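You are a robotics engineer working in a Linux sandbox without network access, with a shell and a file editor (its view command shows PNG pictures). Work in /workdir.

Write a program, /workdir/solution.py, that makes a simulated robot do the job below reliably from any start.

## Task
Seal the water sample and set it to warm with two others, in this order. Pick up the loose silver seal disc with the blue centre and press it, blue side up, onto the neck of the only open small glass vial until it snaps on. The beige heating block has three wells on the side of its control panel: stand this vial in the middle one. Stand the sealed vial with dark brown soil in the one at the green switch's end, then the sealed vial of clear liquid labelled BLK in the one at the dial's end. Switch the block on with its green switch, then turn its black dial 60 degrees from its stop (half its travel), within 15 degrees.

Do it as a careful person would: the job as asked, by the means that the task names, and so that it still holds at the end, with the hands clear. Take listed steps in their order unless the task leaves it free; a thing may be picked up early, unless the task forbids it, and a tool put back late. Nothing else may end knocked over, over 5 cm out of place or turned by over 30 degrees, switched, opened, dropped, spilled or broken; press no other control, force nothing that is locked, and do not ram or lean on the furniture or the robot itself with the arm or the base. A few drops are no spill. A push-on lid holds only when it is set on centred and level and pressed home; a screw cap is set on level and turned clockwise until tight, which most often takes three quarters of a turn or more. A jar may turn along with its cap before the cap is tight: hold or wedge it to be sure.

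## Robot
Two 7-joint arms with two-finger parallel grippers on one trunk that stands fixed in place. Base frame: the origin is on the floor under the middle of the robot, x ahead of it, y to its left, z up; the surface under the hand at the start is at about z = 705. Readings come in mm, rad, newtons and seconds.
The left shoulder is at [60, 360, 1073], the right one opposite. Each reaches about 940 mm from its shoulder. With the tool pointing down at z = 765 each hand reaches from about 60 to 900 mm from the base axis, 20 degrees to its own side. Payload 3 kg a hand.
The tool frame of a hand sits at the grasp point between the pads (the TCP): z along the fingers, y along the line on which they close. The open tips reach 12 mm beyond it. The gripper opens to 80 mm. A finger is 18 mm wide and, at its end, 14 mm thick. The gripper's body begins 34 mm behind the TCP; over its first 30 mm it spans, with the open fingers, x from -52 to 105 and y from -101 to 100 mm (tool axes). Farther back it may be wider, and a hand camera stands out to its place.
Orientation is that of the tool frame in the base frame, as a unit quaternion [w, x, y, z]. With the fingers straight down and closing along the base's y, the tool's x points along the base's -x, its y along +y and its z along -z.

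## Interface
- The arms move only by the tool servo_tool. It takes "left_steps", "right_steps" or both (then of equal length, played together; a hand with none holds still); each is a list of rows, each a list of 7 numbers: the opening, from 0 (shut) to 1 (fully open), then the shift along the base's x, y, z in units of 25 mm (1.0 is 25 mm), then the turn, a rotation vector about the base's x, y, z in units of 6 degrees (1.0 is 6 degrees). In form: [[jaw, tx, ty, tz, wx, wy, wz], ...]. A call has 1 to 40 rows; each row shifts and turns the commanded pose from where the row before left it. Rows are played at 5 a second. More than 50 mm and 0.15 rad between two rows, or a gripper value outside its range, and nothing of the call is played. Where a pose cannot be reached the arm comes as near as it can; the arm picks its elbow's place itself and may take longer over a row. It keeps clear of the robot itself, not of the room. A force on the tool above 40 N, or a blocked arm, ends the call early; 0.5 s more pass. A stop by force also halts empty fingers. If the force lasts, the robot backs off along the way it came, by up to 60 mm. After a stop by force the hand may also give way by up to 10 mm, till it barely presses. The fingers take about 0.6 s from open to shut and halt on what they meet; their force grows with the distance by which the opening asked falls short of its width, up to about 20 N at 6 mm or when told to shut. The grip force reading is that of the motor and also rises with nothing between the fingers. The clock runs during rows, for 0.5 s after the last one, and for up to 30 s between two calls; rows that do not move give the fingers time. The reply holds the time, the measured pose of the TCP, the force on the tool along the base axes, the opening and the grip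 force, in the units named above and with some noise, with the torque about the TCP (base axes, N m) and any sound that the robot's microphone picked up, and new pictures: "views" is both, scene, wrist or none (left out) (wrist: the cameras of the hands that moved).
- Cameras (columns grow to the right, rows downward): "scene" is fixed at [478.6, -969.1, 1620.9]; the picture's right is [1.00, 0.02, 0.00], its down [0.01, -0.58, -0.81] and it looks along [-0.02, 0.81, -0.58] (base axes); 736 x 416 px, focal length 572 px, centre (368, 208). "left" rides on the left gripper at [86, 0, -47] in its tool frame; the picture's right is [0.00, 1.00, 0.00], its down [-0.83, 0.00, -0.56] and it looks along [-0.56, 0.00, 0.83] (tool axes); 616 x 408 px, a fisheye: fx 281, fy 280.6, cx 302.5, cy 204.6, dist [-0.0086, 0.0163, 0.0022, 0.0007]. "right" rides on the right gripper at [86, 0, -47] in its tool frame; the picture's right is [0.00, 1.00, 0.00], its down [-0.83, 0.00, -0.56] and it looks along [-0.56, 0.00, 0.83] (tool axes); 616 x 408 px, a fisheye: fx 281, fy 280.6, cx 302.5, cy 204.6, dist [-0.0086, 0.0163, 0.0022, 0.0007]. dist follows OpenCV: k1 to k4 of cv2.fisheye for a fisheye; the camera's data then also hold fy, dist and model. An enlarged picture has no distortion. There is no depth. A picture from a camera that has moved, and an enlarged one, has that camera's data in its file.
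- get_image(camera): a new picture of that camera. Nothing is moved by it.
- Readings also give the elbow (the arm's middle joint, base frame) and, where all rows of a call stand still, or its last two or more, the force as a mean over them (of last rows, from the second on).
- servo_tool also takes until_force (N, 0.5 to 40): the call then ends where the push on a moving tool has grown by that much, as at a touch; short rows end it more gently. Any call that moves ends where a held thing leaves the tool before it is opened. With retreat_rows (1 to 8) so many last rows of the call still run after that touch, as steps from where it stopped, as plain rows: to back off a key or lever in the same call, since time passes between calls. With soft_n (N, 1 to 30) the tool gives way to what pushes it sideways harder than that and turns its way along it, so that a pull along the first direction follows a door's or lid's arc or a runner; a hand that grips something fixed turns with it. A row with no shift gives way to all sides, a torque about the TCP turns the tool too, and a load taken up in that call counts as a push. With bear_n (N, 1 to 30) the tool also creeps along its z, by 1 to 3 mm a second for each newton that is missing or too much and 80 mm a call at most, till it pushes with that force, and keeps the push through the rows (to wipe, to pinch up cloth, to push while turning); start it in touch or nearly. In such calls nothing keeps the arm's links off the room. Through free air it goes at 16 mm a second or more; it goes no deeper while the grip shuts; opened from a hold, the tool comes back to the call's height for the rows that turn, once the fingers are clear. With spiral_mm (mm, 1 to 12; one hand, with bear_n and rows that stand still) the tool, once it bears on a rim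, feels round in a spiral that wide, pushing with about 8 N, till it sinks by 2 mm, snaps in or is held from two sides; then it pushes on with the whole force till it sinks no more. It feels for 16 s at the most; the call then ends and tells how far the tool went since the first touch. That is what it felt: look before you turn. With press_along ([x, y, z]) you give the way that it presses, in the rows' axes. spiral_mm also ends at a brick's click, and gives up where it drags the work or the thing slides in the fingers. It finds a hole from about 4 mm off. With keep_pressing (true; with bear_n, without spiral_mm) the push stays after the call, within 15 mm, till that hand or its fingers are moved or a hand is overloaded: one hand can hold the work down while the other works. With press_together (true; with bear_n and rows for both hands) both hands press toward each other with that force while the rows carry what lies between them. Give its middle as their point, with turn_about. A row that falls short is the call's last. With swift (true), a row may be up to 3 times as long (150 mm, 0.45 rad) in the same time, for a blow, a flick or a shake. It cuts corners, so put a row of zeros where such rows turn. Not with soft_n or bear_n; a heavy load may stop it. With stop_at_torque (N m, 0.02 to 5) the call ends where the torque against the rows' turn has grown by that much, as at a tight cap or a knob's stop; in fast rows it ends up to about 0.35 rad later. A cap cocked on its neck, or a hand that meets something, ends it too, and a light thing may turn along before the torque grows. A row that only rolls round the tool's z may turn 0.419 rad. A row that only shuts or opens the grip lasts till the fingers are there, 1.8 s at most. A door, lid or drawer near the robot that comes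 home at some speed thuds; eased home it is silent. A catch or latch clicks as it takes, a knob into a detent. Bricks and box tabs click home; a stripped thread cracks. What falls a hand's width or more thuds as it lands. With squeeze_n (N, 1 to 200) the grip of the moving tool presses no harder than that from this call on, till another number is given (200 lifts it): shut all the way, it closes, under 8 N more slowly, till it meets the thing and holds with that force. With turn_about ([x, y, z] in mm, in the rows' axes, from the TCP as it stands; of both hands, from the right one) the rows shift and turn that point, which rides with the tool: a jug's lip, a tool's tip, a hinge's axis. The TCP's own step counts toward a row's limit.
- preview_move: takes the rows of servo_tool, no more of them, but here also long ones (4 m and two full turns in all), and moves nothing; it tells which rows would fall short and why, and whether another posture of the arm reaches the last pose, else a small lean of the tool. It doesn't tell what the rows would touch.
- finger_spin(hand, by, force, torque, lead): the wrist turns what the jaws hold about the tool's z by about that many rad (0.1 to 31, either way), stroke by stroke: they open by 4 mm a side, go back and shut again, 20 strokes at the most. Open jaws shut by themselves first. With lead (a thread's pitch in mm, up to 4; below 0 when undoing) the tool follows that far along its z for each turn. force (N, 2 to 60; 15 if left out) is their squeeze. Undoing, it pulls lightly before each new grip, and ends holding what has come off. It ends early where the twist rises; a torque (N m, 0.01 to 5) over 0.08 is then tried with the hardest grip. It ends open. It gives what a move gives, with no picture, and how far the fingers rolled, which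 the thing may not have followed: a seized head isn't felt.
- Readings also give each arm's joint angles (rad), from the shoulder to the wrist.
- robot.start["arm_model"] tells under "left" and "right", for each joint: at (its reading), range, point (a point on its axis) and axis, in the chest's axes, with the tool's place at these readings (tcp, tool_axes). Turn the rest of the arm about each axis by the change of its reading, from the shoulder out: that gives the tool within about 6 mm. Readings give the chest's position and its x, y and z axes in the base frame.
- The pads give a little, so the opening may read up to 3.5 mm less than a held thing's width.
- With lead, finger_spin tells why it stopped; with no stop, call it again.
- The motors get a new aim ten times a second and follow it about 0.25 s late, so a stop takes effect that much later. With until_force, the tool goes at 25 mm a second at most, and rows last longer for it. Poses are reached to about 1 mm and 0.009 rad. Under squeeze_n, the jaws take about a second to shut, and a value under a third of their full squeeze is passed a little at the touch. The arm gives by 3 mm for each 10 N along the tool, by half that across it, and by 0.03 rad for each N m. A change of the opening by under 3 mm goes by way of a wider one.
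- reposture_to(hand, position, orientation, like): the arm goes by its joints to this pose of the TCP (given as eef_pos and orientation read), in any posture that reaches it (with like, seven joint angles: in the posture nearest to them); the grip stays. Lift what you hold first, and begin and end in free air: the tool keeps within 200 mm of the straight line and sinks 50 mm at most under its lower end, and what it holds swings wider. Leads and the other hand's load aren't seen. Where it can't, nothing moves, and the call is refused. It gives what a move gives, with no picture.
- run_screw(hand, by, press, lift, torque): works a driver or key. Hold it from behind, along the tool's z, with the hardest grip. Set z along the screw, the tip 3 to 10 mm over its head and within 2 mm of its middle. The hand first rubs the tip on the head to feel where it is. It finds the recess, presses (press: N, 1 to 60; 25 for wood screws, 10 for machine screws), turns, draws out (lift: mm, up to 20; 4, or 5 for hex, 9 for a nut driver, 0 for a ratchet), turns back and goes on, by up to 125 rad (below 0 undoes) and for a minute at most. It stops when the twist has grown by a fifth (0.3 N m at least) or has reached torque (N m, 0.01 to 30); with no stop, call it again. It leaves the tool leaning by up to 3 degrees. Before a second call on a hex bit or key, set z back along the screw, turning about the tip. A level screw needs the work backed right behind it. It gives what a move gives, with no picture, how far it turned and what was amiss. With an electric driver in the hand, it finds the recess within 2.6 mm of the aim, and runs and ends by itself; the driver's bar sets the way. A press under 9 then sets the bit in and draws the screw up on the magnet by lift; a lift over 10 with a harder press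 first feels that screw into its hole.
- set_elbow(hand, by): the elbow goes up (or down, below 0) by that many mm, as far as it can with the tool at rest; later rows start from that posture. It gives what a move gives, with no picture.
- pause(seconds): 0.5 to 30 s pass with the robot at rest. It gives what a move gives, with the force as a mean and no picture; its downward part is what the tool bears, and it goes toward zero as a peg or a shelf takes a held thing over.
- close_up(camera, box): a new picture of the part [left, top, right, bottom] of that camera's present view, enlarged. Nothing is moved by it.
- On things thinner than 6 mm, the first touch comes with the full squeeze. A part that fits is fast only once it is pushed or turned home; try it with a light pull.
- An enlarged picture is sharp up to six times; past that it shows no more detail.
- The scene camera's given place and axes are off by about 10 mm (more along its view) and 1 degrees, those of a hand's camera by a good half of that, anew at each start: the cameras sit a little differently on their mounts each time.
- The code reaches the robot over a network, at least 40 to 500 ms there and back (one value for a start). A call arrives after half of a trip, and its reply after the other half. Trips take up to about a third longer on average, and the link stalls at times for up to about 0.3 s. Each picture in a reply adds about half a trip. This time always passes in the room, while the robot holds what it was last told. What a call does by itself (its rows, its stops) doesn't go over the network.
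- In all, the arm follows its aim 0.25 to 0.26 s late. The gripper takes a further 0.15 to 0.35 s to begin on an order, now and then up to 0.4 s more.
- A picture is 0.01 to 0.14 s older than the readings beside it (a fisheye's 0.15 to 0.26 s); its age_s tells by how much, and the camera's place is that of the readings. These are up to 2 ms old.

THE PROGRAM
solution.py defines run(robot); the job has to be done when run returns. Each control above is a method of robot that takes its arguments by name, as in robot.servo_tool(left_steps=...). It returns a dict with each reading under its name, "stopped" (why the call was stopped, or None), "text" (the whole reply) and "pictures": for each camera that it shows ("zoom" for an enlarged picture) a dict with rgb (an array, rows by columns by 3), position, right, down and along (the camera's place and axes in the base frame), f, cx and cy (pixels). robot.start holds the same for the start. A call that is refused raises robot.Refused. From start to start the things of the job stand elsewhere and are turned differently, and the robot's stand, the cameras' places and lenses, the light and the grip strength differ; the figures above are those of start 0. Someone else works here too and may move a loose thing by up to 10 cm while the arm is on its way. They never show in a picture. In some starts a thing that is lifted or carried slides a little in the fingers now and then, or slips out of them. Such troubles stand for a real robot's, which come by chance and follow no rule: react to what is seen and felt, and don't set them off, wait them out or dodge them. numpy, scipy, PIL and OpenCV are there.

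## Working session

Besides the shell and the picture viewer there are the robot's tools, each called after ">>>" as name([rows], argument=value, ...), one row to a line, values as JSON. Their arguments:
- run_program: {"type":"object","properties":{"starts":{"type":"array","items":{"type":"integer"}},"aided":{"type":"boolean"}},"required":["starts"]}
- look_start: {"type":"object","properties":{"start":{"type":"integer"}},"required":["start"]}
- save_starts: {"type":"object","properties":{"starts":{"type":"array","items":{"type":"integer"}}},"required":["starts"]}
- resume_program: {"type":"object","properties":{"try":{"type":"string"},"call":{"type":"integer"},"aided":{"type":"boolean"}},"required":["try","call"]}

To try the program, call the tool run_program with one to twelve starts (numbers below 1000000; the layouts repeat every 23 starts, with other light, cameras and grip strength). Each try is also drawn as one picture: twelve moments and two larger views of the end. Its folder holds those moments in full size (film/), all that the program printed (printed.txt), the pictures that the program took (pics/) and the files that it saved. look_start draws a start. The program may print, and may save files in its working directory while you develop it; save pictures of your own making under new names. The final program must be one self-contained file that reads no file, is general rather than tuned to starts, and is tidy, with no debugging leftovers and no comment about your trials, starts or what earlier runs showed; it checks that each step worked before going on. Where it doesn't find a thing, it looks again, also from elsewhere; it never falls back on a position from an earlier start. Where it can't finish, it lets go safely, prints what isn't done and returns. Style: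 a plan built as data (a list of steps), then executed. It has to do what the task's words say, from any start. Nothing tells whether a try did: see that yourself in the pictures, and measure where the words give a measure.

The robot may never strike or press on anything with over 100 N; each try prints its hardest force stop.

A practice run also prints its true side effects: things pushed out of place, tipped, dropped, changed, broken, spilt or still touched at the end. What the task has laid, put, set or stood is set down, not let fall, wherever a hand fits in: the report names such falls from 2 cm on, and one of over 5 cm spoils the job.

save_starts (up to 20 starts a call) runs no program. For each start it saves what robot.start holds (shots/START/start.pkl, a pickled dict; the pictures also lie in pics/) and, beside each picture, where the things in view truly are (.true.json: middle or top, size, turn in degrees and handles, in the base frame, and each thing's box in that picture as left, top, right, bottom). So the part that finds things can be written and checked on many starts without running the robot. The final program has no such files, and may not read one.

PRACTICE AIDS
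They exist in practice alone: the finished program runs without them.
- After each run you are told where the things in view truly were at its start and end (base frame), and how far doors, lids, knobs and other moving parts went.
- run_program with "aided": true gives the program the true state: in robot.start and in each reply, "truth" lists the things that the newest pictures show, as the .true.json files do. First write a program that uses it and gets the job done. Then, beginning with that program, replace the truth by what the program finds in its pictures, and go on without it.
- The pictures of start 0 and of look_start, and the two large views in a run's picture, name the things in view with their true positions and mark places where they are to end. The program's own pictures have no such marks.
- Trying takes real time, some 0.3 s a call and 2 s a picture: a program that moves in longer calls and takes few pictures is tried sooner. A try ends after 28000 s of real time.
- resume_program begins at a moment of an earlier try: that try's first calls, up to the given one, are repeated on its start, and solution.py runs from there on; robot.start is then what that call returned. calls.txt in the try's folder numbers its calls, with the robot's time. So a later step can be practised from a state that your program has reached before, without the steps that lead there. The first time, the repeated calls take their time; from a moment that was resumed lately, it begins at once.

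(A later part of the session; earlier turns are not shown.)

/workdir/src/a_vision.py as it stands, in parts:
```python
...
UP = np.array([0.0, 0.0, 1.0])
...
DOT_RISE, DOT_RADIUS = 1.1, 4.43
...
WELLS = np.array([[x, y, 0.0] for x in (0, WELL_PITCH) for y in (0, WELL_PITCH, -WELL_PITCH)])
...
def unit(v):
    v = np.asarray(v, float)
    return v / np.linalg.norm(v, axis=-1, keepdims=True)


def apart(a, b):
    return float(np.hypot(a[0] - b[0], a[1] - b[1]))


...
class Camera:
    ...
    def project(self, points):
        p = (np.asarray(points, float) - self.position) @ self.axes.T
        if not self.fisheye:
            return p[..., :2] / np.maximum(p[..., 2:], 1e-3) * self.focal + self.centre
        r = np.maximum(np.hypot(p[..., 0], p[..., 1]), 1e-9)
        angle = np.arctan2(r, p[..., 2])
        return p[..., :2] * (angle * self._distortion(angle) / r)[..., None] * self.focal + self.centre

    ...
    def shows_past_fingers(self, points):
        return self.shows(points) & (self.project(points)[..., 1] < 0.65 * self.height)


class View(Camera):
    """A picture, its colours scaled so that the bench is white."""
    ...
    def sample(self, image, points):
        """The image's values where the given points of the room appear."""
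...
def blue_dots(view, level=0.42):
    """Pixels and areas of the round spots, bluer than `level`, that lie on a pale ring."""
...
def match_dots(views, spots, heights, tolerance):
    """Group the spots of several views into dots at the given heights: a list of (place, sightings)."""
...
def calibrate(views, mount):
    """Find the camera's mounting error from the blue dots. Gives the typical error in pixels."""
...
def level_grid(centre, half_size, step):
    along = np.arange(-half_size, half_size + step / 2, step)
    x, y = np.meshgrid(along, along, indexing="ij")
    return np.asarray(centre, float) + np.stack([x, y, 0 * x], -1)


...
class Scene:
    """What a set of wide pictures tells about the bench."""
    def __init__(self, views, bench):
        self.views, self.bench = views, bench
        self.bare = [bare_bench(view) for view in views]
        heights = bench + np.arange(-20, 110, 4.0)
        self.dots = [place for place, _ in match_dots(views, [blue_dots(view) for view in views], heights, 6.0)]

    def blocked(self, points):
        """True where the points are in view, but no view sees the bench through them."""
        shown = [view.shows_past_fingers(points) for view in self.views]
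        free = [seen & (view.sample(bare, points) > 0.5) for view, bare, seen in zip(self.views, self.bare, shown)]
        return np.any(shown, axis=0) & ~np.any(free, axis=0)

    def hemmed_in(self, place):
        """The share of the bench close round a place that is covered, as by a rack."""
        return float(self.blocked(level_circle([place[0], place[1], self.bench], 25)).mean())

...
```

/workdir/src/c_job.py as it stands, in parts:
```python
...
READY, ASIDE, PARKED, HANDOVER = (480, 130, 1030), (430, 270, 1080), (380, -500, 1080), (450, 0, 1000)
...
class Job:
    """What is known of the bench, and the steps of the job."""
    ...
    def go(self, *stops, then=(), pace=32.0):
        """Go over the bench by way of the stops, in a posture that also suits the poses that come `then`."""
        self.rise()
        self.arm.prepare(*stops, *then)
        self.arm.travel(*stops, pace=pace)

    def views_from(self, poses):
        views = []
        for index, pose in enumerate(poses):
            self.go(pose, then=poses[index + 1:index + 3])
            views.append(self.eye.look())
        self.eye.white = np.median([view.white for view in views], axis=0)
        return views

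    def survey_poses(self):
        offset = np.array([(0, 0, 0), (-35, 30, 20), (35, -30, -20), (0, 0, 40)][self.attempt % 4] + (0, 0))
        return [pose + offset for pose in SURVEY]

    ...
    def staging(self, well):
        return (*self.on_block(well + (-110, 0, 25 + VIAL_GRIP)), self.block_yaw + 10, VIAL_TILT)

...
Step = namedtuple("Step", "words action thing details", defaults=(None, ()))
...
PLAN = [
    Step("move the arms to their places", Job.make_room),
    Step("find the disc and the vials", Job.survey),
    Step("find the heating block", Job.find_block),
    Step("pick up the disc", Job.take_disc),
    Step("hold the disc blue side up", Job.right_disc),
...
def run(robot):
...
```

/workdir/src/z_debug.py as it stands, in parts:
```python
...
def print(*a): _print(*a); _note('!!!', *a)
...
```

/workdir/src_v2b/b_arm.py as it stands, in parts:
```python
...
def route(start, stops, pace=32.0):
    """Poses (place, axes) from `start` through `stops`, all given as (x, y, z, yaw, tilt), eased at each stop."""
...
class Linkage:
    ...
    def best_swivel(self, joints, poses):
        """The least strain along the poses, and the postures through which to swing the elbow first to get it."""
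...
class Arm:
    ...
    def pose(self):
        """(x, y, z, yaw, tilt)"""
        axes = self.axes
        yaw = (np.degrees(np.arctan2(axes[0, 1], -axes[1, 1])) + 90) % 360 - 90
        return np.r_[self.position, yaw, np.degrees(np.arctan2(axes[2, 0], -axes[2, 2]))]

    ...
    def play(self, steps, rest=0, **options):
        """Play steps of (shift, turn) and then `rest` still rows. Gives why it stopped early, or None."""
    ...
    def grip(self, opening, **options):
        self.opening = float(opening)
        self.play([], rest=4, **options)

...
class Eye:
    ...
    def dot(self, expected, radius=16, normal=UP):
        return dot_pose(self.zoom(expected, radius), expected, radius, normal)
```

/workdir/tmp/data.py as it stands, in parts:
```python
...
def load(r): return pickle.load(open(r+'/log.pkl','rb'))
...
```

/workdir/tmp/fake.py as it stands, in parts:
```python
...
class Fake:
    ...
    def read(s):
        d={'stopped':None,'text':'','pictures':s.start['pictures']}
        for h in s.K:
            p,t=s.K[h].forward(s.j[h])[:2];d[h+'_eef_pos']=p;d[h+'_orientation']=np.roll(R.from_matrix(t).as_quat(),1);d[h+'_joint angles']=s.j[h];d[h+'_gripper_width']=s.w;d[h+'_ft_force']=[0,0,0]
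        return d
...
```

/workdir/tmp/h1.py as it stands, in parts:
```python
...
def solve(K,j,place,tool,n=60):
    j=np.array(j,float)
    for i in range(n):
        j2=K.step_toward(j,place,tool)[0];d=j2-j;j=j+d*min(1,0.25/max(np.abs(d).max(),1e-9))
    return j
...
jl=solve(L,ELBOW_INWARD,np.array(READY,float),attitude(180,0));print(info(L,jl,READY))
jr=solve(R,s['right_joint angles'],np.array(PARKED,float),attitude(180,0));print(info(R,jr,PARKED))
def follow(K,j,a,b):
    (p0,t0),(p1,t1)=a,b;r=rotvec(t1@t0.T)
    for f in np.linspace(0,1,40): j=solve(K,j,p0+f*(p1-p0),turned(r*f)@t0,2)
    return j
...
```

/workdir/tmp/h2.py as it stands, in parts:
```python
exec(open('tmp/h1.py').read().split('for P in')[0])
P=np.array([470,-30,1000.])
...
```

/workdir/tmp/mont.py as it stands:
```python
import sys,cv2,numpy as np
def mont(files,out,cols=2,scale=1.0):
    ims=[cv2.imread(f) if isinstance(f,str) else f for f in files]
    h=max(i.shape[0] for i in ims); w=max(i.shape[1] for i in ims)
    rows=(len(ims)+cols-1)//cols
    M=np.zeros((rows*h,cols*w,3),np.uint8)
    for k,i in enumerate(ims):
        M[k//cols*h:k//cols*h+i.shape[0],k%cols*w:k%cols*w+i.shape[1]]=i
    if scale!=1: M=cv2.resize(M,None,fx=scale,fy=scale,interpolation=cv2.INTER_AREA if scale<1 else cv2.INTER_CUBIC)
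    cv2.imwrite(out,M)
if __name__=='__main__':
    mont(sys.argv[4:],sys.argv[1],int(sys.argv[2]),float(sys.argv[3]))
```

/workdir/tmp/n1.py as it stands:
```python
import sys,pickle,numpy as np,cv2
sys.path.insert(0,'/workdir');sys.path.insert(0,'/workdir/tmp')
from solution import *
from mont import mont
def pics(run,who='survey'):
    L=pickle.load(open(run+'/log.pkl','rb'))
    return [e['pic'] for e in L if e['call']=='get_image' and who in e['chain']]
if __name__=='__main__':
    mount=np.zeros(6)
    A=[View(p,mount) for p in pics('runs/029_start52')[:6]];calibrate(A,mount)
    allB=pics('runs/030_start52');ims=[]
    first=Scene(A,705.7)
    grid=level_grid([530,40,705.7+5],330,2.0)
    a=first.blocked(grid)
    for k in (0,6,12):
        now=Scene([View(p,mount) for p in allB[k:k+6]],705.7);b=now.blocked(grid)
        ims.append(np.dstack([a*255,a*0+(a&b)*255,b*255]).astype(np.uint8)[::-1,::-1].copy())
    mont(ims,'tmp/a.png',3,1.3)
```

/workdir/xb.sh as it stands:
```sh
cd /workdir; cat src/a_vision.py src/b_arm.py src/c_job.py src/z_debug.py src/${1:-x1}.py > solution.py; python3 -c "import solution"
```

View /workdir/tmp/a.png

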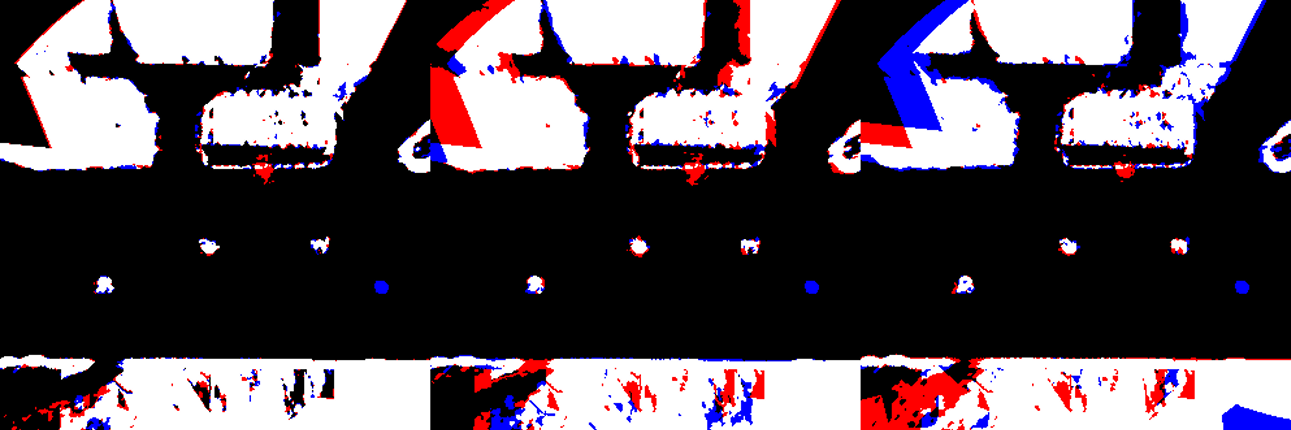

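```bash
cd /workdir; grep "recognise\|dot_pose" runs/029_start52/trace.txt | cut -c1-120 | tail -16; head -5 runs/030_start52/calls.txt; sed -n 80,92p runs/030_start52/calls.txt; ls runs/030_start52/pics | head -30
```

```text
    = recognise (705.8, {'disc': [557.0, -83.0, 706.0], 'soil': [479.0, 50.0, 781.0], 'blank': [419.0, 209.0, 781.0], 'w
    = dot_pose ([556.33, -81.87, 708.44], [-0.3, 0.0])
    = dot_pose None
    = recognise (705.8, {'soil': [479.0, 50.0, 781.0], 'water': [473.0, -120.0, 706.0]}, [(75.4, 0.08, 0.09), (79.4, 0.6
    = recognise (705.8, {'disc': [556.0, -82.0, 707.0], 'soil': [479.0, 50.0, 782.0], 'blank': [419.0, 209.0, 782.0], 'w
    = dot_pose ([556.12, -82.65, 709.28], [-0.2, 0.1])
    = dot_pose None
    = recognise (705.8, {'soil': [479.0, 50.0, 782.0], 'water': [476.0, -118.0, 706.0]}, [(75.8, 0.1, 0.1), (79.1, 0.6, 
    = recognise (705.8, {'disc': [557.0, -83.0, 705.0], 'soil': [479.0, 50.0, 782.0], 'blank': [420.0, 209.0, 782.0], 'w
    = dot_pose ([555.92, -82.02, 708.85], [0.0, -0.2])
    = dot_pose None
    = recognise (705.8, {'soil': [479.0, 50.0, 782.0], 'water': [476.0, -117.0, 706.0]}, [(79.9, 0.71, 0.25), (79.7, 0.8
    = recognise (705.8, {'soil': [479.0, 50.0, 782.0], 'blank': [419.0, 209.0, 783.0], 'water': [473.0, -115.0, 706.0]},
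    = recognise (705.8, {'disc': [556.0, -83.0, 707.0], 'soil': [479.0, 50.0, 782.0], 'blank': [419.0, 209.0, 782.0], 'w
    = dot_pose ([556.68, -82.15, 708.3], [-0.2, -0.2])
    = dot_pose None
1 4.0 s servo_tool
2 8.2 s reposture_to
3 10.0 s servo_tool
4 10.2 s get_image
5 13.6 s servo_tool
80 148.9 s get_image
81 151.1 s servo_tool
82 151.2 s get_image
83 153.7 s servo_tool
84 153.9 s close_up
85 155.4 s servo_tool
86 159.3 s servo_tool
87 159.4 s get_image
88 162.0 s servo_tool
89 163.1 s servo_tool
90 166.2 s reposture_to
91 167.9 s servo_tool
92 168.1 s get_image
110_left.json
110_left.png
116_left.json
116_left.png
119_left.json
119_left.png
121_left.json
121_left.png
126_left.json
126_left.png
128_left.json
128_left.png
130_left.json
130_left.png
133_left.json
133_left.png
135_left.json
135_left.png
137_left.json
137_left.png
141_left.json
141_left.png
144_left.json
144_left.png
147_left.json
147_left.png
150_left.json
150_left.png
152_left.json
152_left.png
```

```bash
cd /workdir; cat > tmp/n2.py <<'E'
from n1 import *
mount=np.zeros(6)
A=[View(p,mount) for p in pics('runs/029_start52')[:6]];calibrate(A,mount)
ims=[]
for p in pics('runs/030_start52')[:6]:
    v=View(p,mount);u=v.project([596,-35,707]).astype(int)
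    im=cv2.getRectSubPix(np.ascontiguousarray(p['rgb'][...,::-1]),(70,70),tuple(map(float,u)));ims.append(cv2.resize(im,None,fx=3,fy=3,interpolation=cv2.INTER_CUBIC))
mont(ims,'tmp/a.png',6,1)
E
PYTHONPATH=tmp python3 tmp/n2.py
```

```text
Traceback (most recent call last):
  File "/workdir/tmp/n2.py", line 1, in <module>
    from n1 import *
  File "/workdir/tmp/n1.py", line 1, in <module>
    import sys,pickle,numpy as np,cv2
ModuleNotFoundError: No module named 'cv2'
```

View /workdir/tmp/a.png

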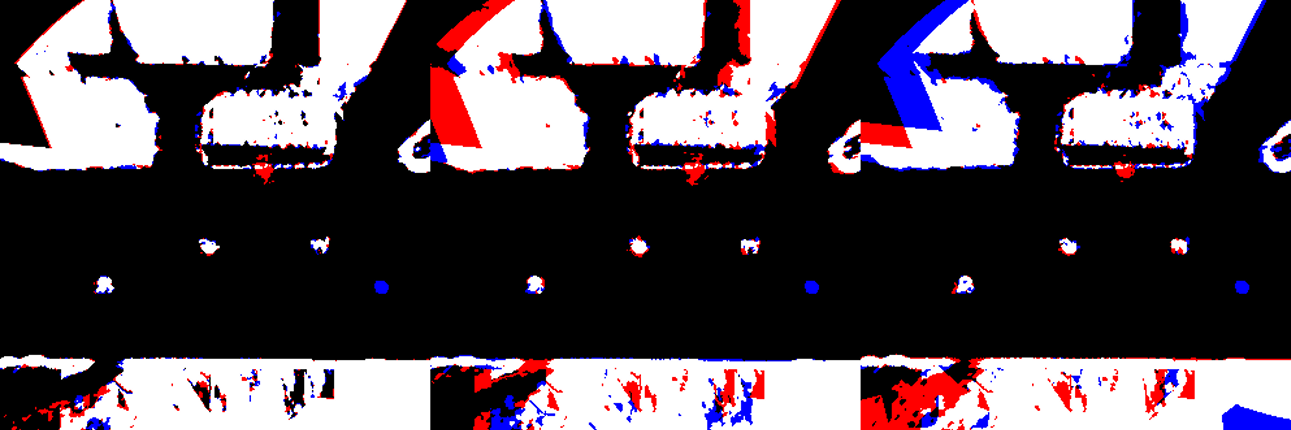

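```bash
cd /workdir; python3 tmp/n2.py
```

```text
(no output)
```

View /workdir/tmp/a.png

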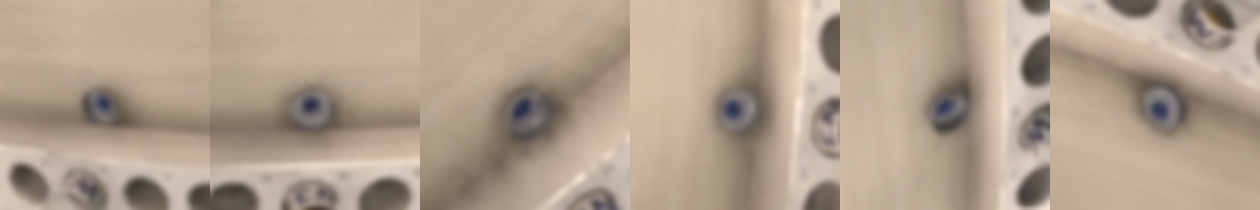

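```bash
cd /workdir; cat > tmp/n2.py <<'E'
from n1 import *
mount=np.zeros(6)
A=[View(p,mount) for p in pics('runs/029_start52')[:6]];calibrate(A,mount)
B=[View(p,mount) for p in pics('runs/030_start52')[:6]]
for level in (0.42,0.34,0.28,0.19):
    out=[]
    for v in B:
        u=v.project([596,-35,707]);sp=blue_dots(v,level)
        full=np.pi*(DOT_RADIUS*v.focal[0]/np.linalg.norm(v.position-[596,-35,707]))**2
        out.append(([(round(a),round(a/full,1)) for p,a in sp if np.linalg.norm(p-u)<8],len(sp)))
    print(level,out)
    print('   ',[d.round().tolist() for d,_ in match_dots(B,[blue_dots(v,level) for v in B],705.7+np.arange(-20,110,4.),6.)])
E
python3 tmp/n2.py
```

```text
0.42 [([], 9), ([], 8), ([(10, np.float64(0.2))], 7), ([(10, np.float64(0.3))], 7), ([], 5), ([(11, np.float64(0.4))], 3)]
    [[479.0, 50.0, 782.0], [631.0, -40.0, 786.0], [668.0, -76.0, 785.0], [667.0, -4.0, 786.0], [667.0, 32.0, 786.0], [420.0, 209.0, 782.0], [668.0, -112.0, 785.0]]
0.34 [([(6, np.float64(0.3))], 10), ([(8, np.float64(0.3))], 10), ([(16, np.float64(0.4))], 7), ([(15, np.float64(0.5))], 7), ([(8, np.float64(0.3))], 8), ([(16, np.float64(0.5))], 3)]
    [[479.0, 50.0, 782.0], [631.0, -40.0, 786.0], [667.0, -112.0, 785.0], [667.0, -76.0, 785.0], [420.0, 209.0, 781.0], [667.0, 32.0, 786.0], [667.0, -4.0, 786.0], [595.0, -36.0, 707.0]]
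0.28 [([(13, np.float64(0.6))], 10), ([(12, np.float64(0.4))], 10), ([(23, np.float64(0.5))], 7), ([(19, np.float64(0.6))], 7), ([(17, np.float64(0.6))], 8), ([(25, np.float64(0.9))], 3)]
    [[479.0, 50.0, 782.0], [595.0, -37.0, 706.0], [631.0, -40.0, 786.0], [667.0, -76.0, 785.0], [667.0, -112.0, 785.0], [420.0, 209.0, 782.0], [667.0, -4.0, 786.0], [667.0, 32.0, 786.0]]
0.19 [([(27, np.float64(1.2))], 12), ([(26, np.float64(0.9))], 10), ([(34, np.float64(0.8))], 7), ([(35, np.float64(1.1))], 7), ([(30, np.float64(1.0))], 8), ([(43, np.float64(1.5))], 3)]
    [[479.0, 50.0, 782.0], [595.0, -37.0, 707.0], [631.0, -40.0, 786.0], [667.0, -76.0, 785.0], [667.0, -112.0, 785.0], [420.0, 209.0, 781.0], [667.0, -4.0, 786.0], [667.0, 32.0, 786.0]]
```

```bash
cd /workdir; cat > tmp/n3.py <<'E'
from n1 import *
import glob
from multiprocessing import Pool
def one(run):
    L=pickle.load(open(run+'/log.pkl','rb'));G=[e for e in L if e['call']=='get_image' and ('survey' in e['chain'] or 'find' in e['chain'])]
    mount=np.zeros(6);A=[View(e['pic'],mount) for e in G[:6]];calibrate(A,mount)
    rest=[View(e['pic'],mount) for e in G[6:18]];out=[]
    for B in [A]+[rest[i:i+3] for i in range(0,len(rest),3)]:
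        sc=Scene(B,705.5)
        for level in (0.28,0.22):
            D=[d for d,_ in match_dots(B,[blue_dots(v,level) for v in B],705.5+np.arange(-20,110,4.),6.)]
            out+=[(level,d.round().tolist(),round(sc.hemmed_in(d),1)) for d in D if all(np.linalg.norm(d-o)>15 for o in sc.dots) and sc.hemmed_in(d)<0.65]
    return run[5:],out
with Pool(4) as P:
    for r,o in P.map(one,sorted(glob.glob('runs/02[679]_start*'))):
        if o: print(r,o)
E
OMP_NUM_THREADS=1 python3 tmp/n3.py
```

```text
026_start28 [(0.22, [623.0, -35.0, 744.0], 0.4)]
026_start33 [(0.28, [619.0, -114.0, 784.0], 0.0), (0.22, [620.0, -115.0, 783.0], 0.0)]
027_start35 [(0.22, [624.0, -35.0, 745.0], 0.4), (0.22, [625.0, -37.0, 743.0], 0.6)]
027_start37 [(0.28, [311.0, 240.0, 780.0], 0.4), (0.22, [311.0, 241.0, 780.0], 0.4), (0.28, [617.0, 47.0, 787.0], 0.0), (0.22, [617.0, 47.0, 787.0], 0.0)]
027_start39 [(0.22, [575.0, 15.0, 743.0], 0.5), (0.22, [574.0, 16.0, 745.0], 0.5), (0.22, [573.0, 16.0, 745.0], 0.6)]
029_start43 [(0.28, [567.0, -10.0, 786.0], 0.2), (0.22, [567.0, -10.0, 786.0], 0.2)]
029_start47 [(0.22, [575.0, 15.0, 744.0], 0.6)]
029_start48 [(0.22, [573.0, 16.0, 747.0], 0.6), (0.22, [573.0, 16.0, 747.0], 0.3)]
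029_start49 [(0.28, [567.0, 26.0, 788.0], 0.6), (0.22, [567.0, 26.0, 788.0], 0.6)]
029_start51 [(0.28, [669.0, -118.0, 781.0], 0.6), (0.22, [669.0, -117.0, 782.0], 0.6)]
029_start52 [(0.28, [421.0, 207.0, 784.0], 0.1), (0.22, [421.0, 206.0, 785.0], 0.1), (0.28, [419.0, 209.0, 782.0], 0.1), (0.22, [419.0, 209.0, 782.0], 0.1)]
```

```bash
cd /workdir; cat > tmp/h3.py <<'E'
exec(open('tmp/h1.py').read().split('def follow')[0].replace('print(','(lambda *a:0)('))
from multiprocessing import Pool
def chain(stops):
    j=jl.copy();cur=(*READY,180,0);worst=0
    for st in stops:
        poses=route(cur,st,60.)
        s_,way=L.best_swivel(j,poses);worst=max(worst,s_)
        if way:j=way[-1]
        for p,t in poses: j=solve(L,j,p,t,2)
        cur=st[-1]
    return worst
def a(args):
    x,y,yaw=args
    return chain([[(470,40,990,90,19)],[(x,y,865,yaw,-20),(x,y,720,yaw,-20)]])
def b(args):
    x,y,yaw=args
    return chain([[(470,40,900,90,0)],[(x,y,890,yaw,70),(x,y,760,yaw,70)]])
with Pool(4) as P:
    yaws=list(range(-60,331,20));print('        ',' '.join('%4d'%y for y in yaws))
    for x,y in ((380,-150),(430,-50),(380,200),(520,100),(560,-150),(700,100)):
        print('%4d%5d'%(x,y),' '.join('%4.1f'%v for v in P.map(a,[(x,y,w) for w in yaws])))
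    yaws=list(range(-40,181,20));print('        ',' '.join('%4d'%y for y in yaws))
    for x,y in ((380,-20),(480,-120),(430,100),(380,150),(480,50),(340,240),(450,220)):
        print('%4d%5d'%(x,y),' '.join('%4.1f'%v for v in P.map(b,[(x,y,w) for w in yaws])))
E
OMP_NUM_THREADS=1 python3 tmp/h3.py
```

```text
          -60  -40  -20    0   20   40   60   80  100  120  140  160  180  200  220  240  260  280  300  320
 380 -150  0.4  0.2  0.2  0.2  0.2  0.2  0.2  0.3  0.4  0.5  0.2  0.4  0.6  0.7  0.8  0.9  1.0  2.8  4.8  6.9
 430  -50  0.4  0.2  0.3  0.3  0.3  0.3  0.3  0.3  0.7  1.0  0.9  0.5  0.4  0.6  0.7  0.8  0.8  1.4  3.3  5.3
 380  200  1.5  1.5  1.5  0.8  0.4  0.4  0.6  1.1  1.5  2.0  2.3  2.4  2.1  1.7  0.9  0.4  0.5  0.6  0.6  2.0
 520  100  0.9  0.7  0.3  0.3  0.3  0.3  0.4  0.3  0.5  1.0  0.7  0.5  0.7  0.4  0.6  0.7  0.8  0.8  1.3  3.2
 560 -150  1.1  1.1  1.0  0.9  0.7  0.6  0.5  0.4  0.4  0.5  0.6  0.7  0.9  0.4  0.5  0.7  1.2  3.3  5.8  8.0
 700  100  1.4  0.7  0.8  0.8  0.7  0.6  0.5  0.4  0.4  0.4  0.4  0.5  0.7  0.8  1.0  0.4  0.5  0.9  2.3  4.6
          -40  -20    0   20   40   60   80  100  120  140  160  180
 380  -20  3.7  2.2  0.5  0.9  0.8  0.8  0.8  0.9  0.7  1.0  0.8  0.7
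 480 -120  3.7  1.6  0.4  0.4  0.4  0.9  4.8 42.3 65.1 57.3 71.2 11.3
 430  100  4.8  3.2  1.5  0.3  0.8  0.7  0.7  0.8  0.8  0.8  0.8  0.7
 380  150  5.3  3.4  1.9  0.6  0.7  0.6  0.5  0.6  0.6  0.6  0.6  0.5
 480   50  4.6  3.2  1.3  0.4  0.9  0.8  0.9  1.0  0.9  1.2  1.1  0.9
 340  240  8.0  4.1  3.0  2.3  1.2  0.7  0.4  0.4  0.4  0.4  0.4  0.4
 450  220  7.9  4.4  2.9  1.4  0.3  0.8  0.7  0.7  0.7  0.7  0.7  0.7
```

```bash
cd /workdir; python3 - <<'E'
p='src/a_vision.py';s=open(p).read()
def rep(a,b,n=1):
    global s
    assert s.count(a)==n,(a,s.count(a));s=s.replace(a,b)
rep('''        self.dots = [place for place, _ in match_dots(views, [blue_dots(view) for view in views], heights, 6.0)]
''','''        self.dots = []
        for level, top in ((0.42, np.inf), (0.25, bench + 6)):
            dots = match_dots(views, [blue_dots(view, level) for view in views], heights, 6.0)
            self.dots += [dot for dot, _ in dots if dot[2] < top and all(apart(dot, other) > 15 for other in self.dots)]
''')
open(p,'w').write(s)
E
cat > src/x2.py <<'E'

def _drop(job, well=None, swing=None):
    arm = job.arm; rng = np.random.default_rng(int(arm.reply['clock'] * 100))
    goal = np.array(job.staging(WELLS[0])); pose = arm.pose
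    f = rng.uniform(0.0, 0.45)
    if job.held['name'] == 'blank': f = rng.uniform(0.0, 0.9)
    mid = pose + f * (goal - pose); mid[2] = pose[2]
    job.go(mid)
    v = unit((goal - pose)[:3] * (1, 1, 0)) * rng.uniform(0, 25)
    arm.opening = 34; arm.play([(v, np.zeros(3))] * 4); arm.grip(0)
    print('dropped', job.held['name'], 'at', arm.position, arm.sounds[-2:])
    job.in_block.append(job.held['name']); job.held = None
def _end(job):
    job.attempt = 0
    def survey(): job.views_from(job.survey_poses())
    survey()
def run(robot, _run=run):
    PLAN[:] = [s._replace(action=_drop) if s.action is Job.stand_vial else s for s in PLAN if s.action not in (Job.check_well, Job.switch_on, Job.set_dial, Job.withdraw)] + [Step('end', _end)]
    _run(robot)
E
sh xb.sh x2
```

```text
(no output)
```

>>> run_program(starts=[0,1,2], aided=true)

```text
start 0: the program ran to its end; ended at 251 s after 136 calls; force stops 0; side effects: hs open was dropped, not set down; picture: runs/031_start0/film.png
truly, at the start (base frame, mm): uncrimped water vial middle [430.0, -70.0, 742.0], turned -90.0 degrees; middle front block well top [831.0, 110.0, 791.0], turned -90.0 degrees; uncrimped soil vial middle [430.0, 100.0, 742.0], turned -90.0 degrees; left front block well top [831.0, 152.0, 791.0], turned -90.0 degrees; blank headspace vial middle [463.0, 262.0, 743.0], turned 147.0 degrees; right front block well top [831.0, 68.0, 791.0], turned -90.0 degrees; heating block switch middle [744.0, 182.0, 747.0], turned to -7.0 degrees (shut -7.0, open 7.0); block temperature dial middle [742.0, 50.0, 752.0], turned to 0.0 degrees (shut 0.0, open 120.0); crimper lever middle [861.0, -178.0, 1029.0], turned to -0.0 degrees (shut 0.0, open 60.0); crimper jaw middle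 [810.0, -150.0, 838.0], slid to -0.0 (shut 0.0, open 27.0); solvent beaker middle [580.0, -230.0, 741.0], turned -90.0 degrees; yellow tube cap middle [584.0, 274.0, 803.0], turned -84.0 degrees; headspace vial middle [618.0, -62.0, 747.0], turned -107.0 degrees; headspace vial middle [618.0, -26.0, 747.0], turned -94.0 degrees; dispenser plunger middle [870.0, -380.0, 1007.0], slid to -0.0 (shut 0.0, open 28.0); crimp cap middle [430.0, 100.0, 782.0], turned -90.0 degrees
truly, at the end (base frame, mm): uncrimped water vial middle [535.0, 54.0, 716.0], turned -176.0 degrees; middle front block well top [831.0, 110.0, 791.0], turned -90.0 degrees; uncrimped soil vial middle [434.0, 188.0, 716.0], turned -3.0 degrees; left front block well top [831.0, 152.0, 791.0], turned -90.0 degrees; blank headspace vial middle [683.0, 136.0, 743.0], turned 123.0 degrees; right front block well top [831.0, 68.0, 791.0], turned -90.0 degrees; heating block switch middle [744.0, 182.0, 747.0], turned to -7.0 degrees (shut -7.0, open 7.0); block temperature dial middle [742.0, 50.0, 752.0], turned to 0.0 degrees (shut 0.0, open 120.0); crimp cap middle [532.0, 94.0, 716.0], turned -176.0 degrees; crimped oil vial middle [582.0, 10.0, 747.0], turned -106.0 degrees; crimp cap middle [435.0, 227.0, 716.0], turned -3.0 degrees; headspace vial middle [618.0, 46.0, 747.0], turned -68.0 degrees; headspace vial middle [618.0, 82.0, 747.0], turned -105.0 degrees; headspace vial middle [618.0, -26.0, 747.0], turned -94.0 degrees; headspace rack middle [600.0, 10.0, 722.0], turned -90.0 degrees; headspace vial middle [618.0, -62.0, 747.0], turned -107.0 degrees
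truly, parts that move: heating block switch turns from -7 (shut) to 7 (open) degrees: -7 at the start, -7 to -7 on the way, -7 at the end; block temperature dial turns from 0 (shut) to 120 (open) degrees: 0 at the start, 0 to 0 on the way, 0 at the end; crimper lever turns from 0 (shut) to 60 (open) degrees: -0 at the start, -0 to -0 on the way, -0 at the end; crimper jaw slides from 0 (shut) to 27 (open) mm: -0 at the start, -0 to -0 on the way, -0 at the end; dispenser plunger slides from 0 (shut) to 28 (open) mm: -0 at the start, -0 to -0 on the way, -0 at the end
dropped water at [623.7  50.8 890.9] ['snap', 'thud']
dropped soil at [609.5 106.3 891.7] ['thud', 'thud']
dropped blank at [718.9 110.8 891. ] ['thud', 'thud']

start 1: the program ran to its end; ended at 372 s after 192 calls; force stops 0; side effects: hs open b was dropped, not set down; hs open was dropped, not set down; picture: runs/031_start1/film.png
truly, at the start (base frame, mm): uncrimped water vial middle [430.0, -70.0, 742.0], turned -90.0 degrees; middle front block well top [831.0, 110.0, 791.0], turned -90.0 degrees; uncrimped soil vial middle [430.0, 100.0, 742.0], turned -90.0 degrees; left front block well top [831.0, 152.0, 791.0], turned -90.0 degrees; blank headspace vial middle [530.0, 158.0, 743.0], turned -168.0 degrees; right front block well top [831.0, 68.0, 791.0], turned -90.0 degrees; heating block switch middle [744.0, 182.0, 747.0], turned to -7.0 degrees (shut -7.0, open 7.0); block temperature dial middle [742.0, 50.0, 752.0], turned to 0.0 degrees (shut 0.0, open 120.0); crimper lever middle [861.0, -178.0, 1029.0], turned to -0.0 degrees (shut 0.0, open 60.0); yellow tube cap middle [584.0, 274.0, 803.0], turned -84.0 degrees; dispenser plunger middle [870.0,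 -380.0, 1007.0], slid to -0.0 (shut 0.0, open 28.0); crimper jaw middle [810.0, -150.0, 838.0], slid to -0.0 (shut 0.0, open 27.0); crimp cap middle [430.0, 100.0, 782.0], turned -90.0 degrees; solvent beaker middle [580.0, -230.0, 741.0], turned -90.0 degrees; orange-capped sample tube middle [584.0, 242.0, 759.0], turned -100.0 degrees; yellow-capped sample tube middle [584.0, 274.0, 757.0], turned -84.0 degrees
truly, at the end (base frame, mm): uncrimped water vial middle [450.0, -58.0, 742.0], turned -90.0 degrees; middle front block well top [831.0, 110.0, 791.0], turned -90.0 degrees; uncrimped soil vial middle [480.0, 100.0, 742.0], turned -92.0 degrees; left front block well top [831.0, 152.0, 791.0], turned -90.0 degrees; blank headspace vial middle [530.0, 158.0, 743.0], turned -168.0 degrees; right front block well top [831.0, 68.0, 791.0], turned -90.0 degrees; heating block switch middle [744.0, 182.0, 747.0], turned to -7.0 degrees (shut -7.0, open 7.0); block temperature dial middle [742.0, 50.0, 752.0], turned to 0.0 degrees (shut 0.0, open 120.0); crimp cap middle [480.0, 100.0, 782.0], turned -92.0 degrees; yellow tube cap middle [584.0, 275.0, 803.0], turned -84.0 degrees; orange-capped sample tube middle [584.0, 241.0, 759.0], turned -106.0 degrees; crimp cap middle [450.0, -58.0, 782.0], turned -94.0 degrees; headspace vial middle [618.0, 82.0, 747.0], turned -105.0 degrees; empty tube middle [616.0, 242.0, 759.0], turned -96.0 degrees; crimped oil vial middle [582.0, 10.0, 747.0], turned -104.0 degrees; headspace vial middle [618.0, 46.0, 747.0], turned -68.0 degrees
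truly, parts that move: heating block switch turns from -7 (shut) to 7 (open) degrees: -7 at the start, -7 to -7 on the way, -7 at the end; block temperature dial turns from 0 (shut) to 120 (open) degrees: 0 at the start, 0 to 0 on the way, 0 at the end; crimper lever turns from 0 (shut) to 60 (open) degrees: -0 at the start, -0 to -0 on the way, -0 at the end; dispenser plunger slides from 0 (shut) to 28 (open) mm: -0 at the start, -0 to -0 on the way, -0 at the end; crimper jaw slides from 0 (shut) to 27 (open) mm: -0 at the start, -0 to -0 on the way, -0 at the end
dropped water at [477.8 -38.9 891.2] ['snap', 'thud']
dropped soil at [549.4 104.8 890.6] ['thud', 'thud']
pick up the BLK vial: the hand met something on its way to the blank vial
pick up the BLK vial: the hand met something on its way to the blank vial
pick up the BLK vial: the hand met something on its way to the blank vial
pick up the BLK vial: the hand met something on its way to the blank vial
pick up the BLK vial: the hand met something on its way to the blank vial
pick up the BLK vial: the hand met something on its way to the blank vial
pick up the BLK vial: the hand met something on its way to the blank vial
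Not done: pick up the BLK vial; lift the BLK vial; stand the BLK vial in the well at the dial's end; end

start 2: the program ran to its end; ended at 212 s after 134 calls; force stops 0; side effects: hs blank was dropped, not set down; picture: runs/031_start2/film.png
truly, at the start (base frame, mm): uncrimped water vial middle [430.0, -70.0, 742.0], turned -90.0 degrees; middle front block well top [831.0, 110.0, 791.0], turned -90.0 degrees; uncrimped soil vial middle [430.0, 100.0, 742.0], turned -90.0 degrees; left front block well top [831.0, 152.0, 791.0], turned -90.0 degrees; blank headspace vial middle [419.0, 254.0, 743.0], turned 141.0 degrees; right front block well top [831.0, 68.0, 791.0], turned -90.0 degrees; heating block switch middle [744.0, 182.0, 747.0], turned to -7.0 degrees (shut -7.0, open 7.0); block temperature dial middle [742.0, 50.0, 752.0], turned to 0.0 degrees (shut 0.0, open 120.0); yellow tube cap middle [584.0, 274.0, 803.0], turned -84.0 degrees; orange-capped sample tube middle [584.0, 242.0, 759.0], turned -100.0 degrees; yellow-capped sample tube middle [584.0, 274.0, 757.0], turned -84.0 degrees; green-capped sample tube middle [584.0, 306.0, 759.0], turned -71.0 degrees; empty tube middle [616.0, 274.0, 759.0], turned -76.0 degrees; empty tube middle [616.0, 242.0, 759.0], turned -96.0 degrees; blue-capped sample tube middle [584.0, 338.0, 759.0], turned -108.0 degrees; empty tube middle [616.0, 338.0, 759.0], turned -100.0 degrees
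truly, at the end (base frame, mm): uncrimped water vial middle [464.0, -47.0, 742.0], turned -87.0 degrees; middle front block well top [831.0, 110.0, 791.0], turned -90.0 degrees; uncrimped soil vial middle [490.0, 102.0, 742.0], turned -91.0 degrees; left front block well top [831.0, 152.0, 791.0], turned -90.0 degrees; blank headspace vial middle [701.0, 119.0, 743.0], turned 71.0 degrees; right front block well top [831.0, 68.0, 791.0], turned -90.0 degrees; heating block switch middle [744.0, 182.0, 747.0], turned to -7.0 degrees (shut -7.0, open 7.0); block temperature dial middle [742.0, 50.0, 752.0], turned to 0.0 degrees (shut 0.0, open 120.0); crimp cap middle [464.0, -47.0, 782.0], turned -92.0 degrees; crimp cap middle [490.0, 102.0, 782.0], turned -91.0 degrees; crimped oil vial middle [582.0, 10.0, 747.0], turned -104.0 degrees; headspace vial middle [618.0, 46.0, 747.0], turned -68.0 degrees; headspace vial middle [618.0, 82.0, 747.0], turned -105.0 degrees; headspace vial middle [618.0, -26.0, 747.0], turned -94.0 degrees; headspace rack middle [600.0, 10.0, 722.0], turned -90.0 degrees; headspace vial middle [618.0, -62.0, 747.0], turned -107.0 degrees
truly, parts that move: heating block switch turns from -7 (shut) to 7 (open) degrees: -7 at the start, -7 to -7 on the way, -7 at the end; block temperature dial turns from 0 (shut) to 120 (open) degrees: 0 at the start, 0 to 0 on the way, 0 at the end; crimper jaw slides from 0 (shut) to 27 (open) mm: -0 at the start, -0 to -0 on the way, -0 at the end
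dropped water at [480.3 -38.3 892. ] ['snap', 'thud']
dropped soil at [517.  101.9 890.9] ['thud', 'thud']
dropped blank at [772.2  84.5 891.1] ['thud', 'thud']
```

```bash
cd /workdir; grep -v "get_image\|close_up\|settle\|prepare\|swivel" runs/031_start1/trace.txt | cut -c1-170 | grep -B9 -m2 '!!! pick up the BLK' | tail -22; grep best_approach runs/031_start1/trace.txt | tr '\n' ' '; ls runs/031_start1/film
```

```text
109 travel<go<views_from t185 [494.   28.1 956. ] F [ 0.  -0.5  0.8] w 0.3 el 110 
111 travel<go<views_from t188 [540.4 161.1 953.1] F [ 0.3 -0.2  0.2] w 0.3 el 132 
    = recognise (705.0, {'blank': [530.0, 158.0, 781.0]}, [(80.2, 0.92, 0.18), (76.3, 0.0, -0.11), (80.2, 1.0, 0.11), (80.3, 0.94, 0.05), (80.4, 1.0, 0.09), (80.7, 1.0, 0
    = best_approach 160
113 travel<go<take_vial t195 [529.8 160.  865.5] F [-0.1 -0.6 -0.1] w 44.1 el 79 
    = dot_pose ([531.14, 158.22, 781.06], [0.1, -0.4])
115 travel<take_vial t198 [532.2 160.6 818.6] F [-0.5  0.5 -0.4] w 44.1 el 76 
    = dot_pose ([531.25, 158.45, 781.3], [0.5, -0.3])
117 shift<feel<take_vial t201 [530.6 156.6 783.2] F [ 0.3  0.3 -0.2] w 44.1 el 75 row 9: TOUCH
!!! pick up the BLK vial: the hand met something on its way to the blank vial
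--
121 travel<go<views_from t212 [496.3  27.2 955.6] F [-0.1 -0.7  0. ] w 44.1 el 109 
123 travel<go<views_from t215 [540.8 163.4 955.9] F [ 0.4  0.1 -0.2] w 44.1 el 128 
    = recognise (705.0, {'blank': [530.0, 158.0, 781.0]}, [(75.9, 0.0, 0.08), (79.8, 0.94, 0.07), (75.7, 0.0, -0.1), (79.5, 0.96, 0.18), (79.6, 1.0, 0.11), (79.7, 1.0, 0.
    = best_approach 160
125 travel<go<take_vial t222 [529.4 158.6 864.2] F [-0.2 -0.3 -0.5] w 44.1 el 76 
    = dot_pose ([531.37, 158.38, 780.96], [0.3, -0.2])
127 travel<take_vial t224 [533.2 158.2 816.8] F [-0.3  0.1  0.3] w 44.1 el 78 
    = dot_pose ([531.04, 158.34, 781.11], [0.3, -0.3])
129 shift<feel<take_vial t227 [532.6 159.7 785.2] F [-0.8  0.3  0.4] w 44.1 el 77 row 8: TOUCH
!!! pick up the BLK vial: the hand met something on its way to the blank vial
    = best_approach 120     = best_approach 20     = best_approach 30     = best_approach 160     = best_approach 160     = best_approach 160     = best_approach 160     = best_approach 160     = best_approach 160     = best_approach 160 00_0s.png
01_20s.png
02_48s.png
03_67s.png
04_90s.png
05_113s.png
06_144s.png
07_173s.png
08_222s.png
09_263s.png
10_330s.png
11_372s.png
```

View /workdir/runs/031_start1/film.png

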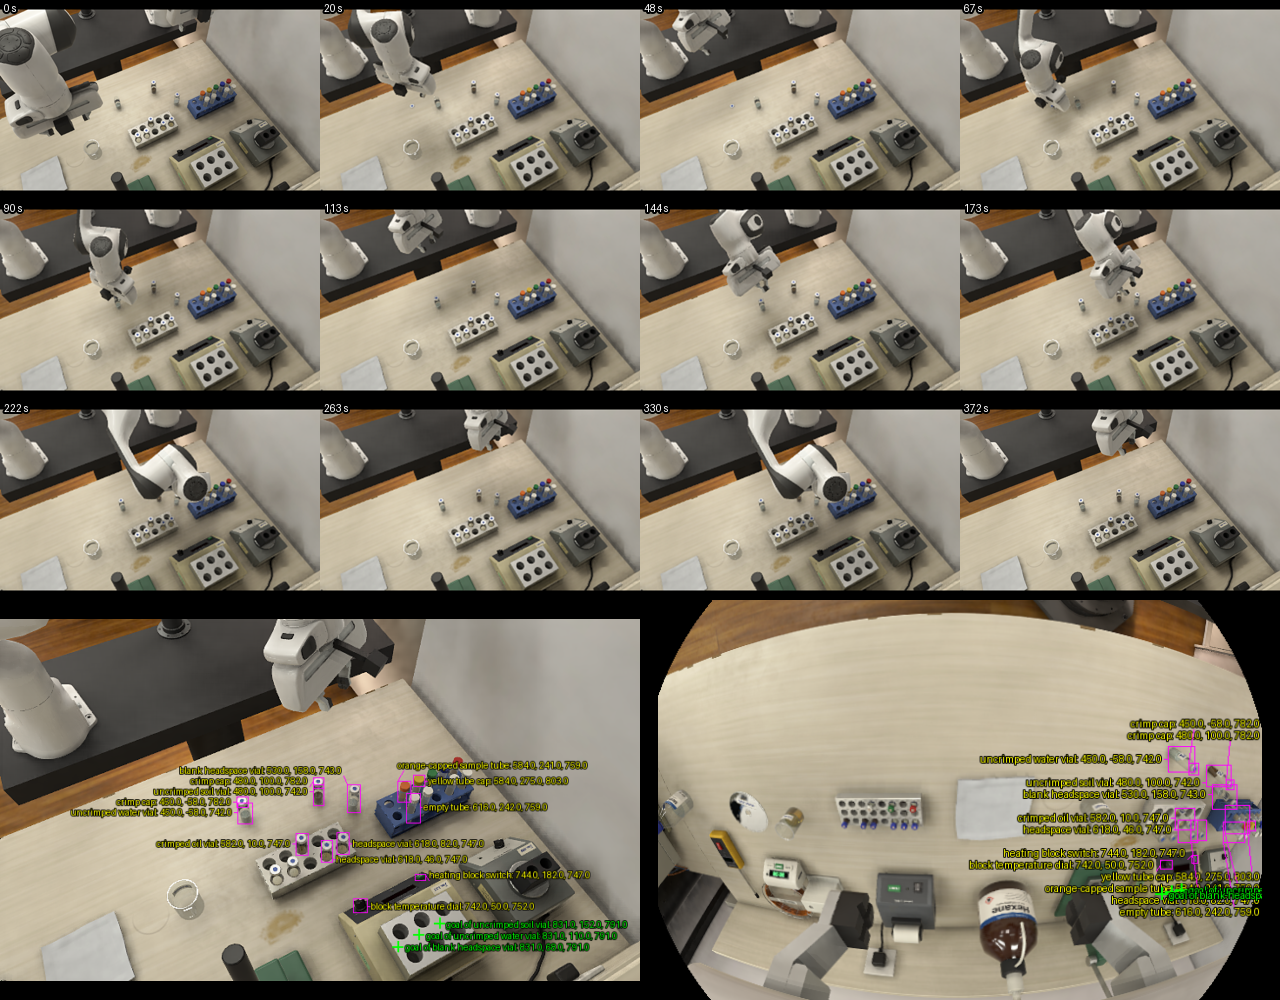

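```bash
cd /workdir; cat > tmp/n4.py <<'E'
from n1 import *
ims=[]
for run in ('runs/031_start1','runs/031_start0','runs/029_start47'):
    L=pickle.load(open(run+'/log.pkl','rb'));G=[e for e in L if e['call']=='get_image']
    mount=np.zeros(6);A=[View(e['pic'],mount) for e in G[:6]];calibrate(A,mount)
    for B in (A,A+[View(e['pic'],mount) for e in G[6:7]]+[View(e['pic'],mount) for e in G if 'find' in e['chain']][6:12]):
        sc=Scene(B,705.3);grid=level_grid([560,60,705.3],300,4.0);levels=np.arange(10,165,10)
        bl=np.array([sc.blocked(grid+l*UP) for l in levels])
        H=(bl*levels[:,None,None]).max(0)
        im=cv2.applyColorMap((H*1.59).astype(np.uint8),cv2.COLORMAP_TURBO)[::-1,::-1].copy();ims.append(cv2.resize(im,None,fx=2.8,fy=2.8,interpolation=0))
bar=cv2.applyColorMap(np.tile((np.linspace(0,160,ims[0].shape[1])*1.59).astype(np.uint8),(12,1)),cv2.COLORMAP_TURBO)
for l in range(0,160,20): cv2.putText(bar,str(l),(int(l/160*bar.shape[1]),10),0,0.35,(255,255,255))
ims[0][-12:]=bar
mont(ims[::2]+ims[1::2],'tmp/a.png',3,1)
E
python3 tmp/n4.py
```

```text
(no output)
```

View /workdir/tmp/a.png

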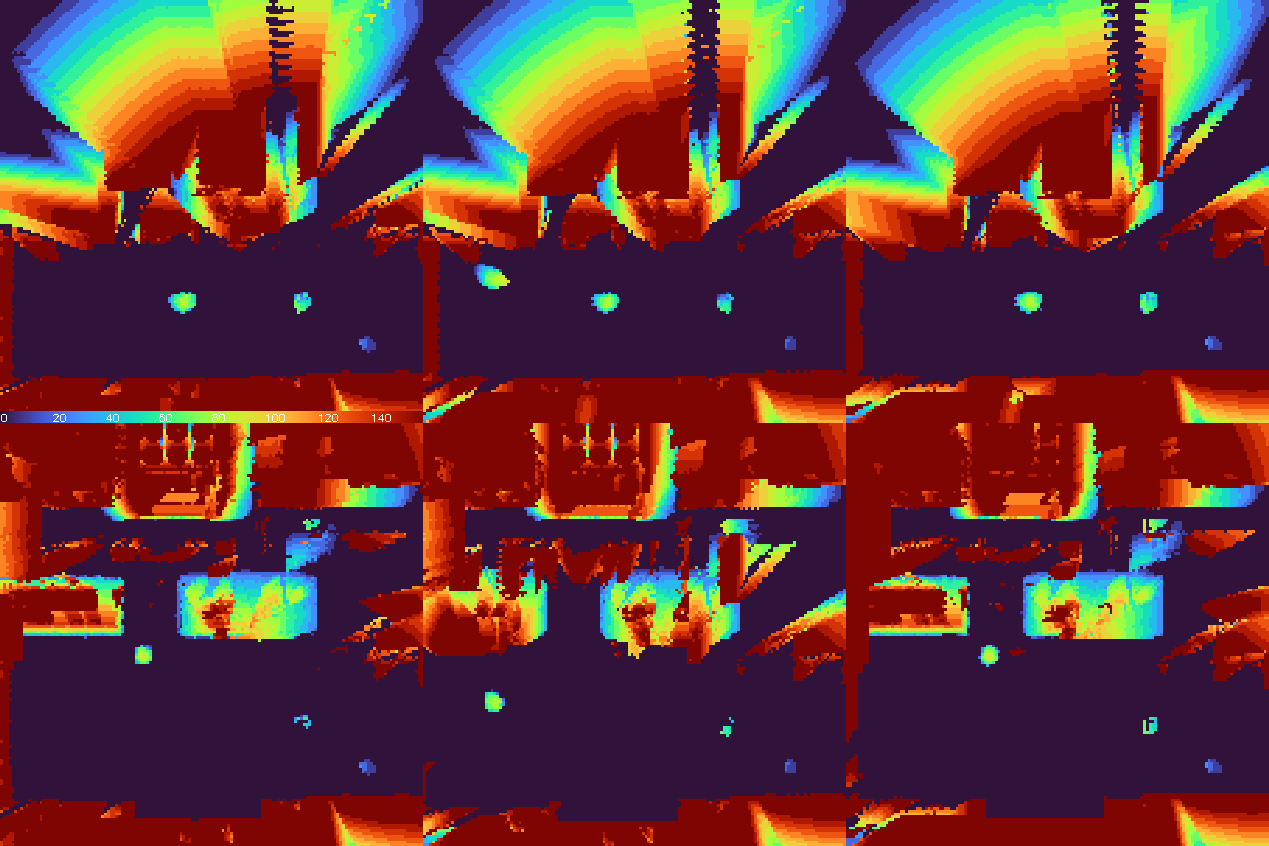

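```bash
cd /workdir; cat > tmp/n5.py <<'E'
from n1 import *
run='runs/031_start0'
L=pickle.load(open(run+'/log.pkl','rb'));G=[e for e in L if e['call']=='get_image']
mount=np.zeros(6);A=[View(e['pic'],mount) for e in G[:6]];calibrate(A,mount);B=[View(e['pic'],mount) for e in G[-6:]]
first,now=Scene(A,705.3),Scene(B,705.3);print([d.round().tolist() for d in now.dots])
grid=level_grid([530,80,705.3+11.5],220,2.0)
a,b=first.blocked(grid),now.blocked(grid)
ims=[cv2.resize(np.dstack([a*255,(a&b)*255,b*255]).astype(np.uint8)[::-1,::-1].copy(),(408,408),interpolation=0)]
def share(sc):
    sh=np.array([v.shows_past_fingers(grid) for v in sc.views]);cov=np.array([1-v.sample(bb,grid) for v,bb in zip(sc.views,sc.bare)])
    return (sh*cov).sum(0)/np.maximum(sh.sum(0),1)
ims.append(cv2.resize(np.dstack([np.clip(share(now)-share(first),0,1)*255]*3).astype(np.uint8)[::-1,::-1].copy(),(408,408),interpolation=0))
ims.append(np.ascontiguousarray(G[-6]['pic']['rgb'][:,100:508,::-1]))
mont(ims,'tmp/a.png',3,1)
E
python3 tmp/n5.py
```

```text
[[582.0, 11.0, 785.0], [618.0, -25.0, 785.0], [618.0, 82.0, 785.0], [618.0, 47.0, 785.0], [618.0, -62.0, 785.0], [682.0, 137.0, 781.0], [615.0, 305.0, 775.0]]
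```

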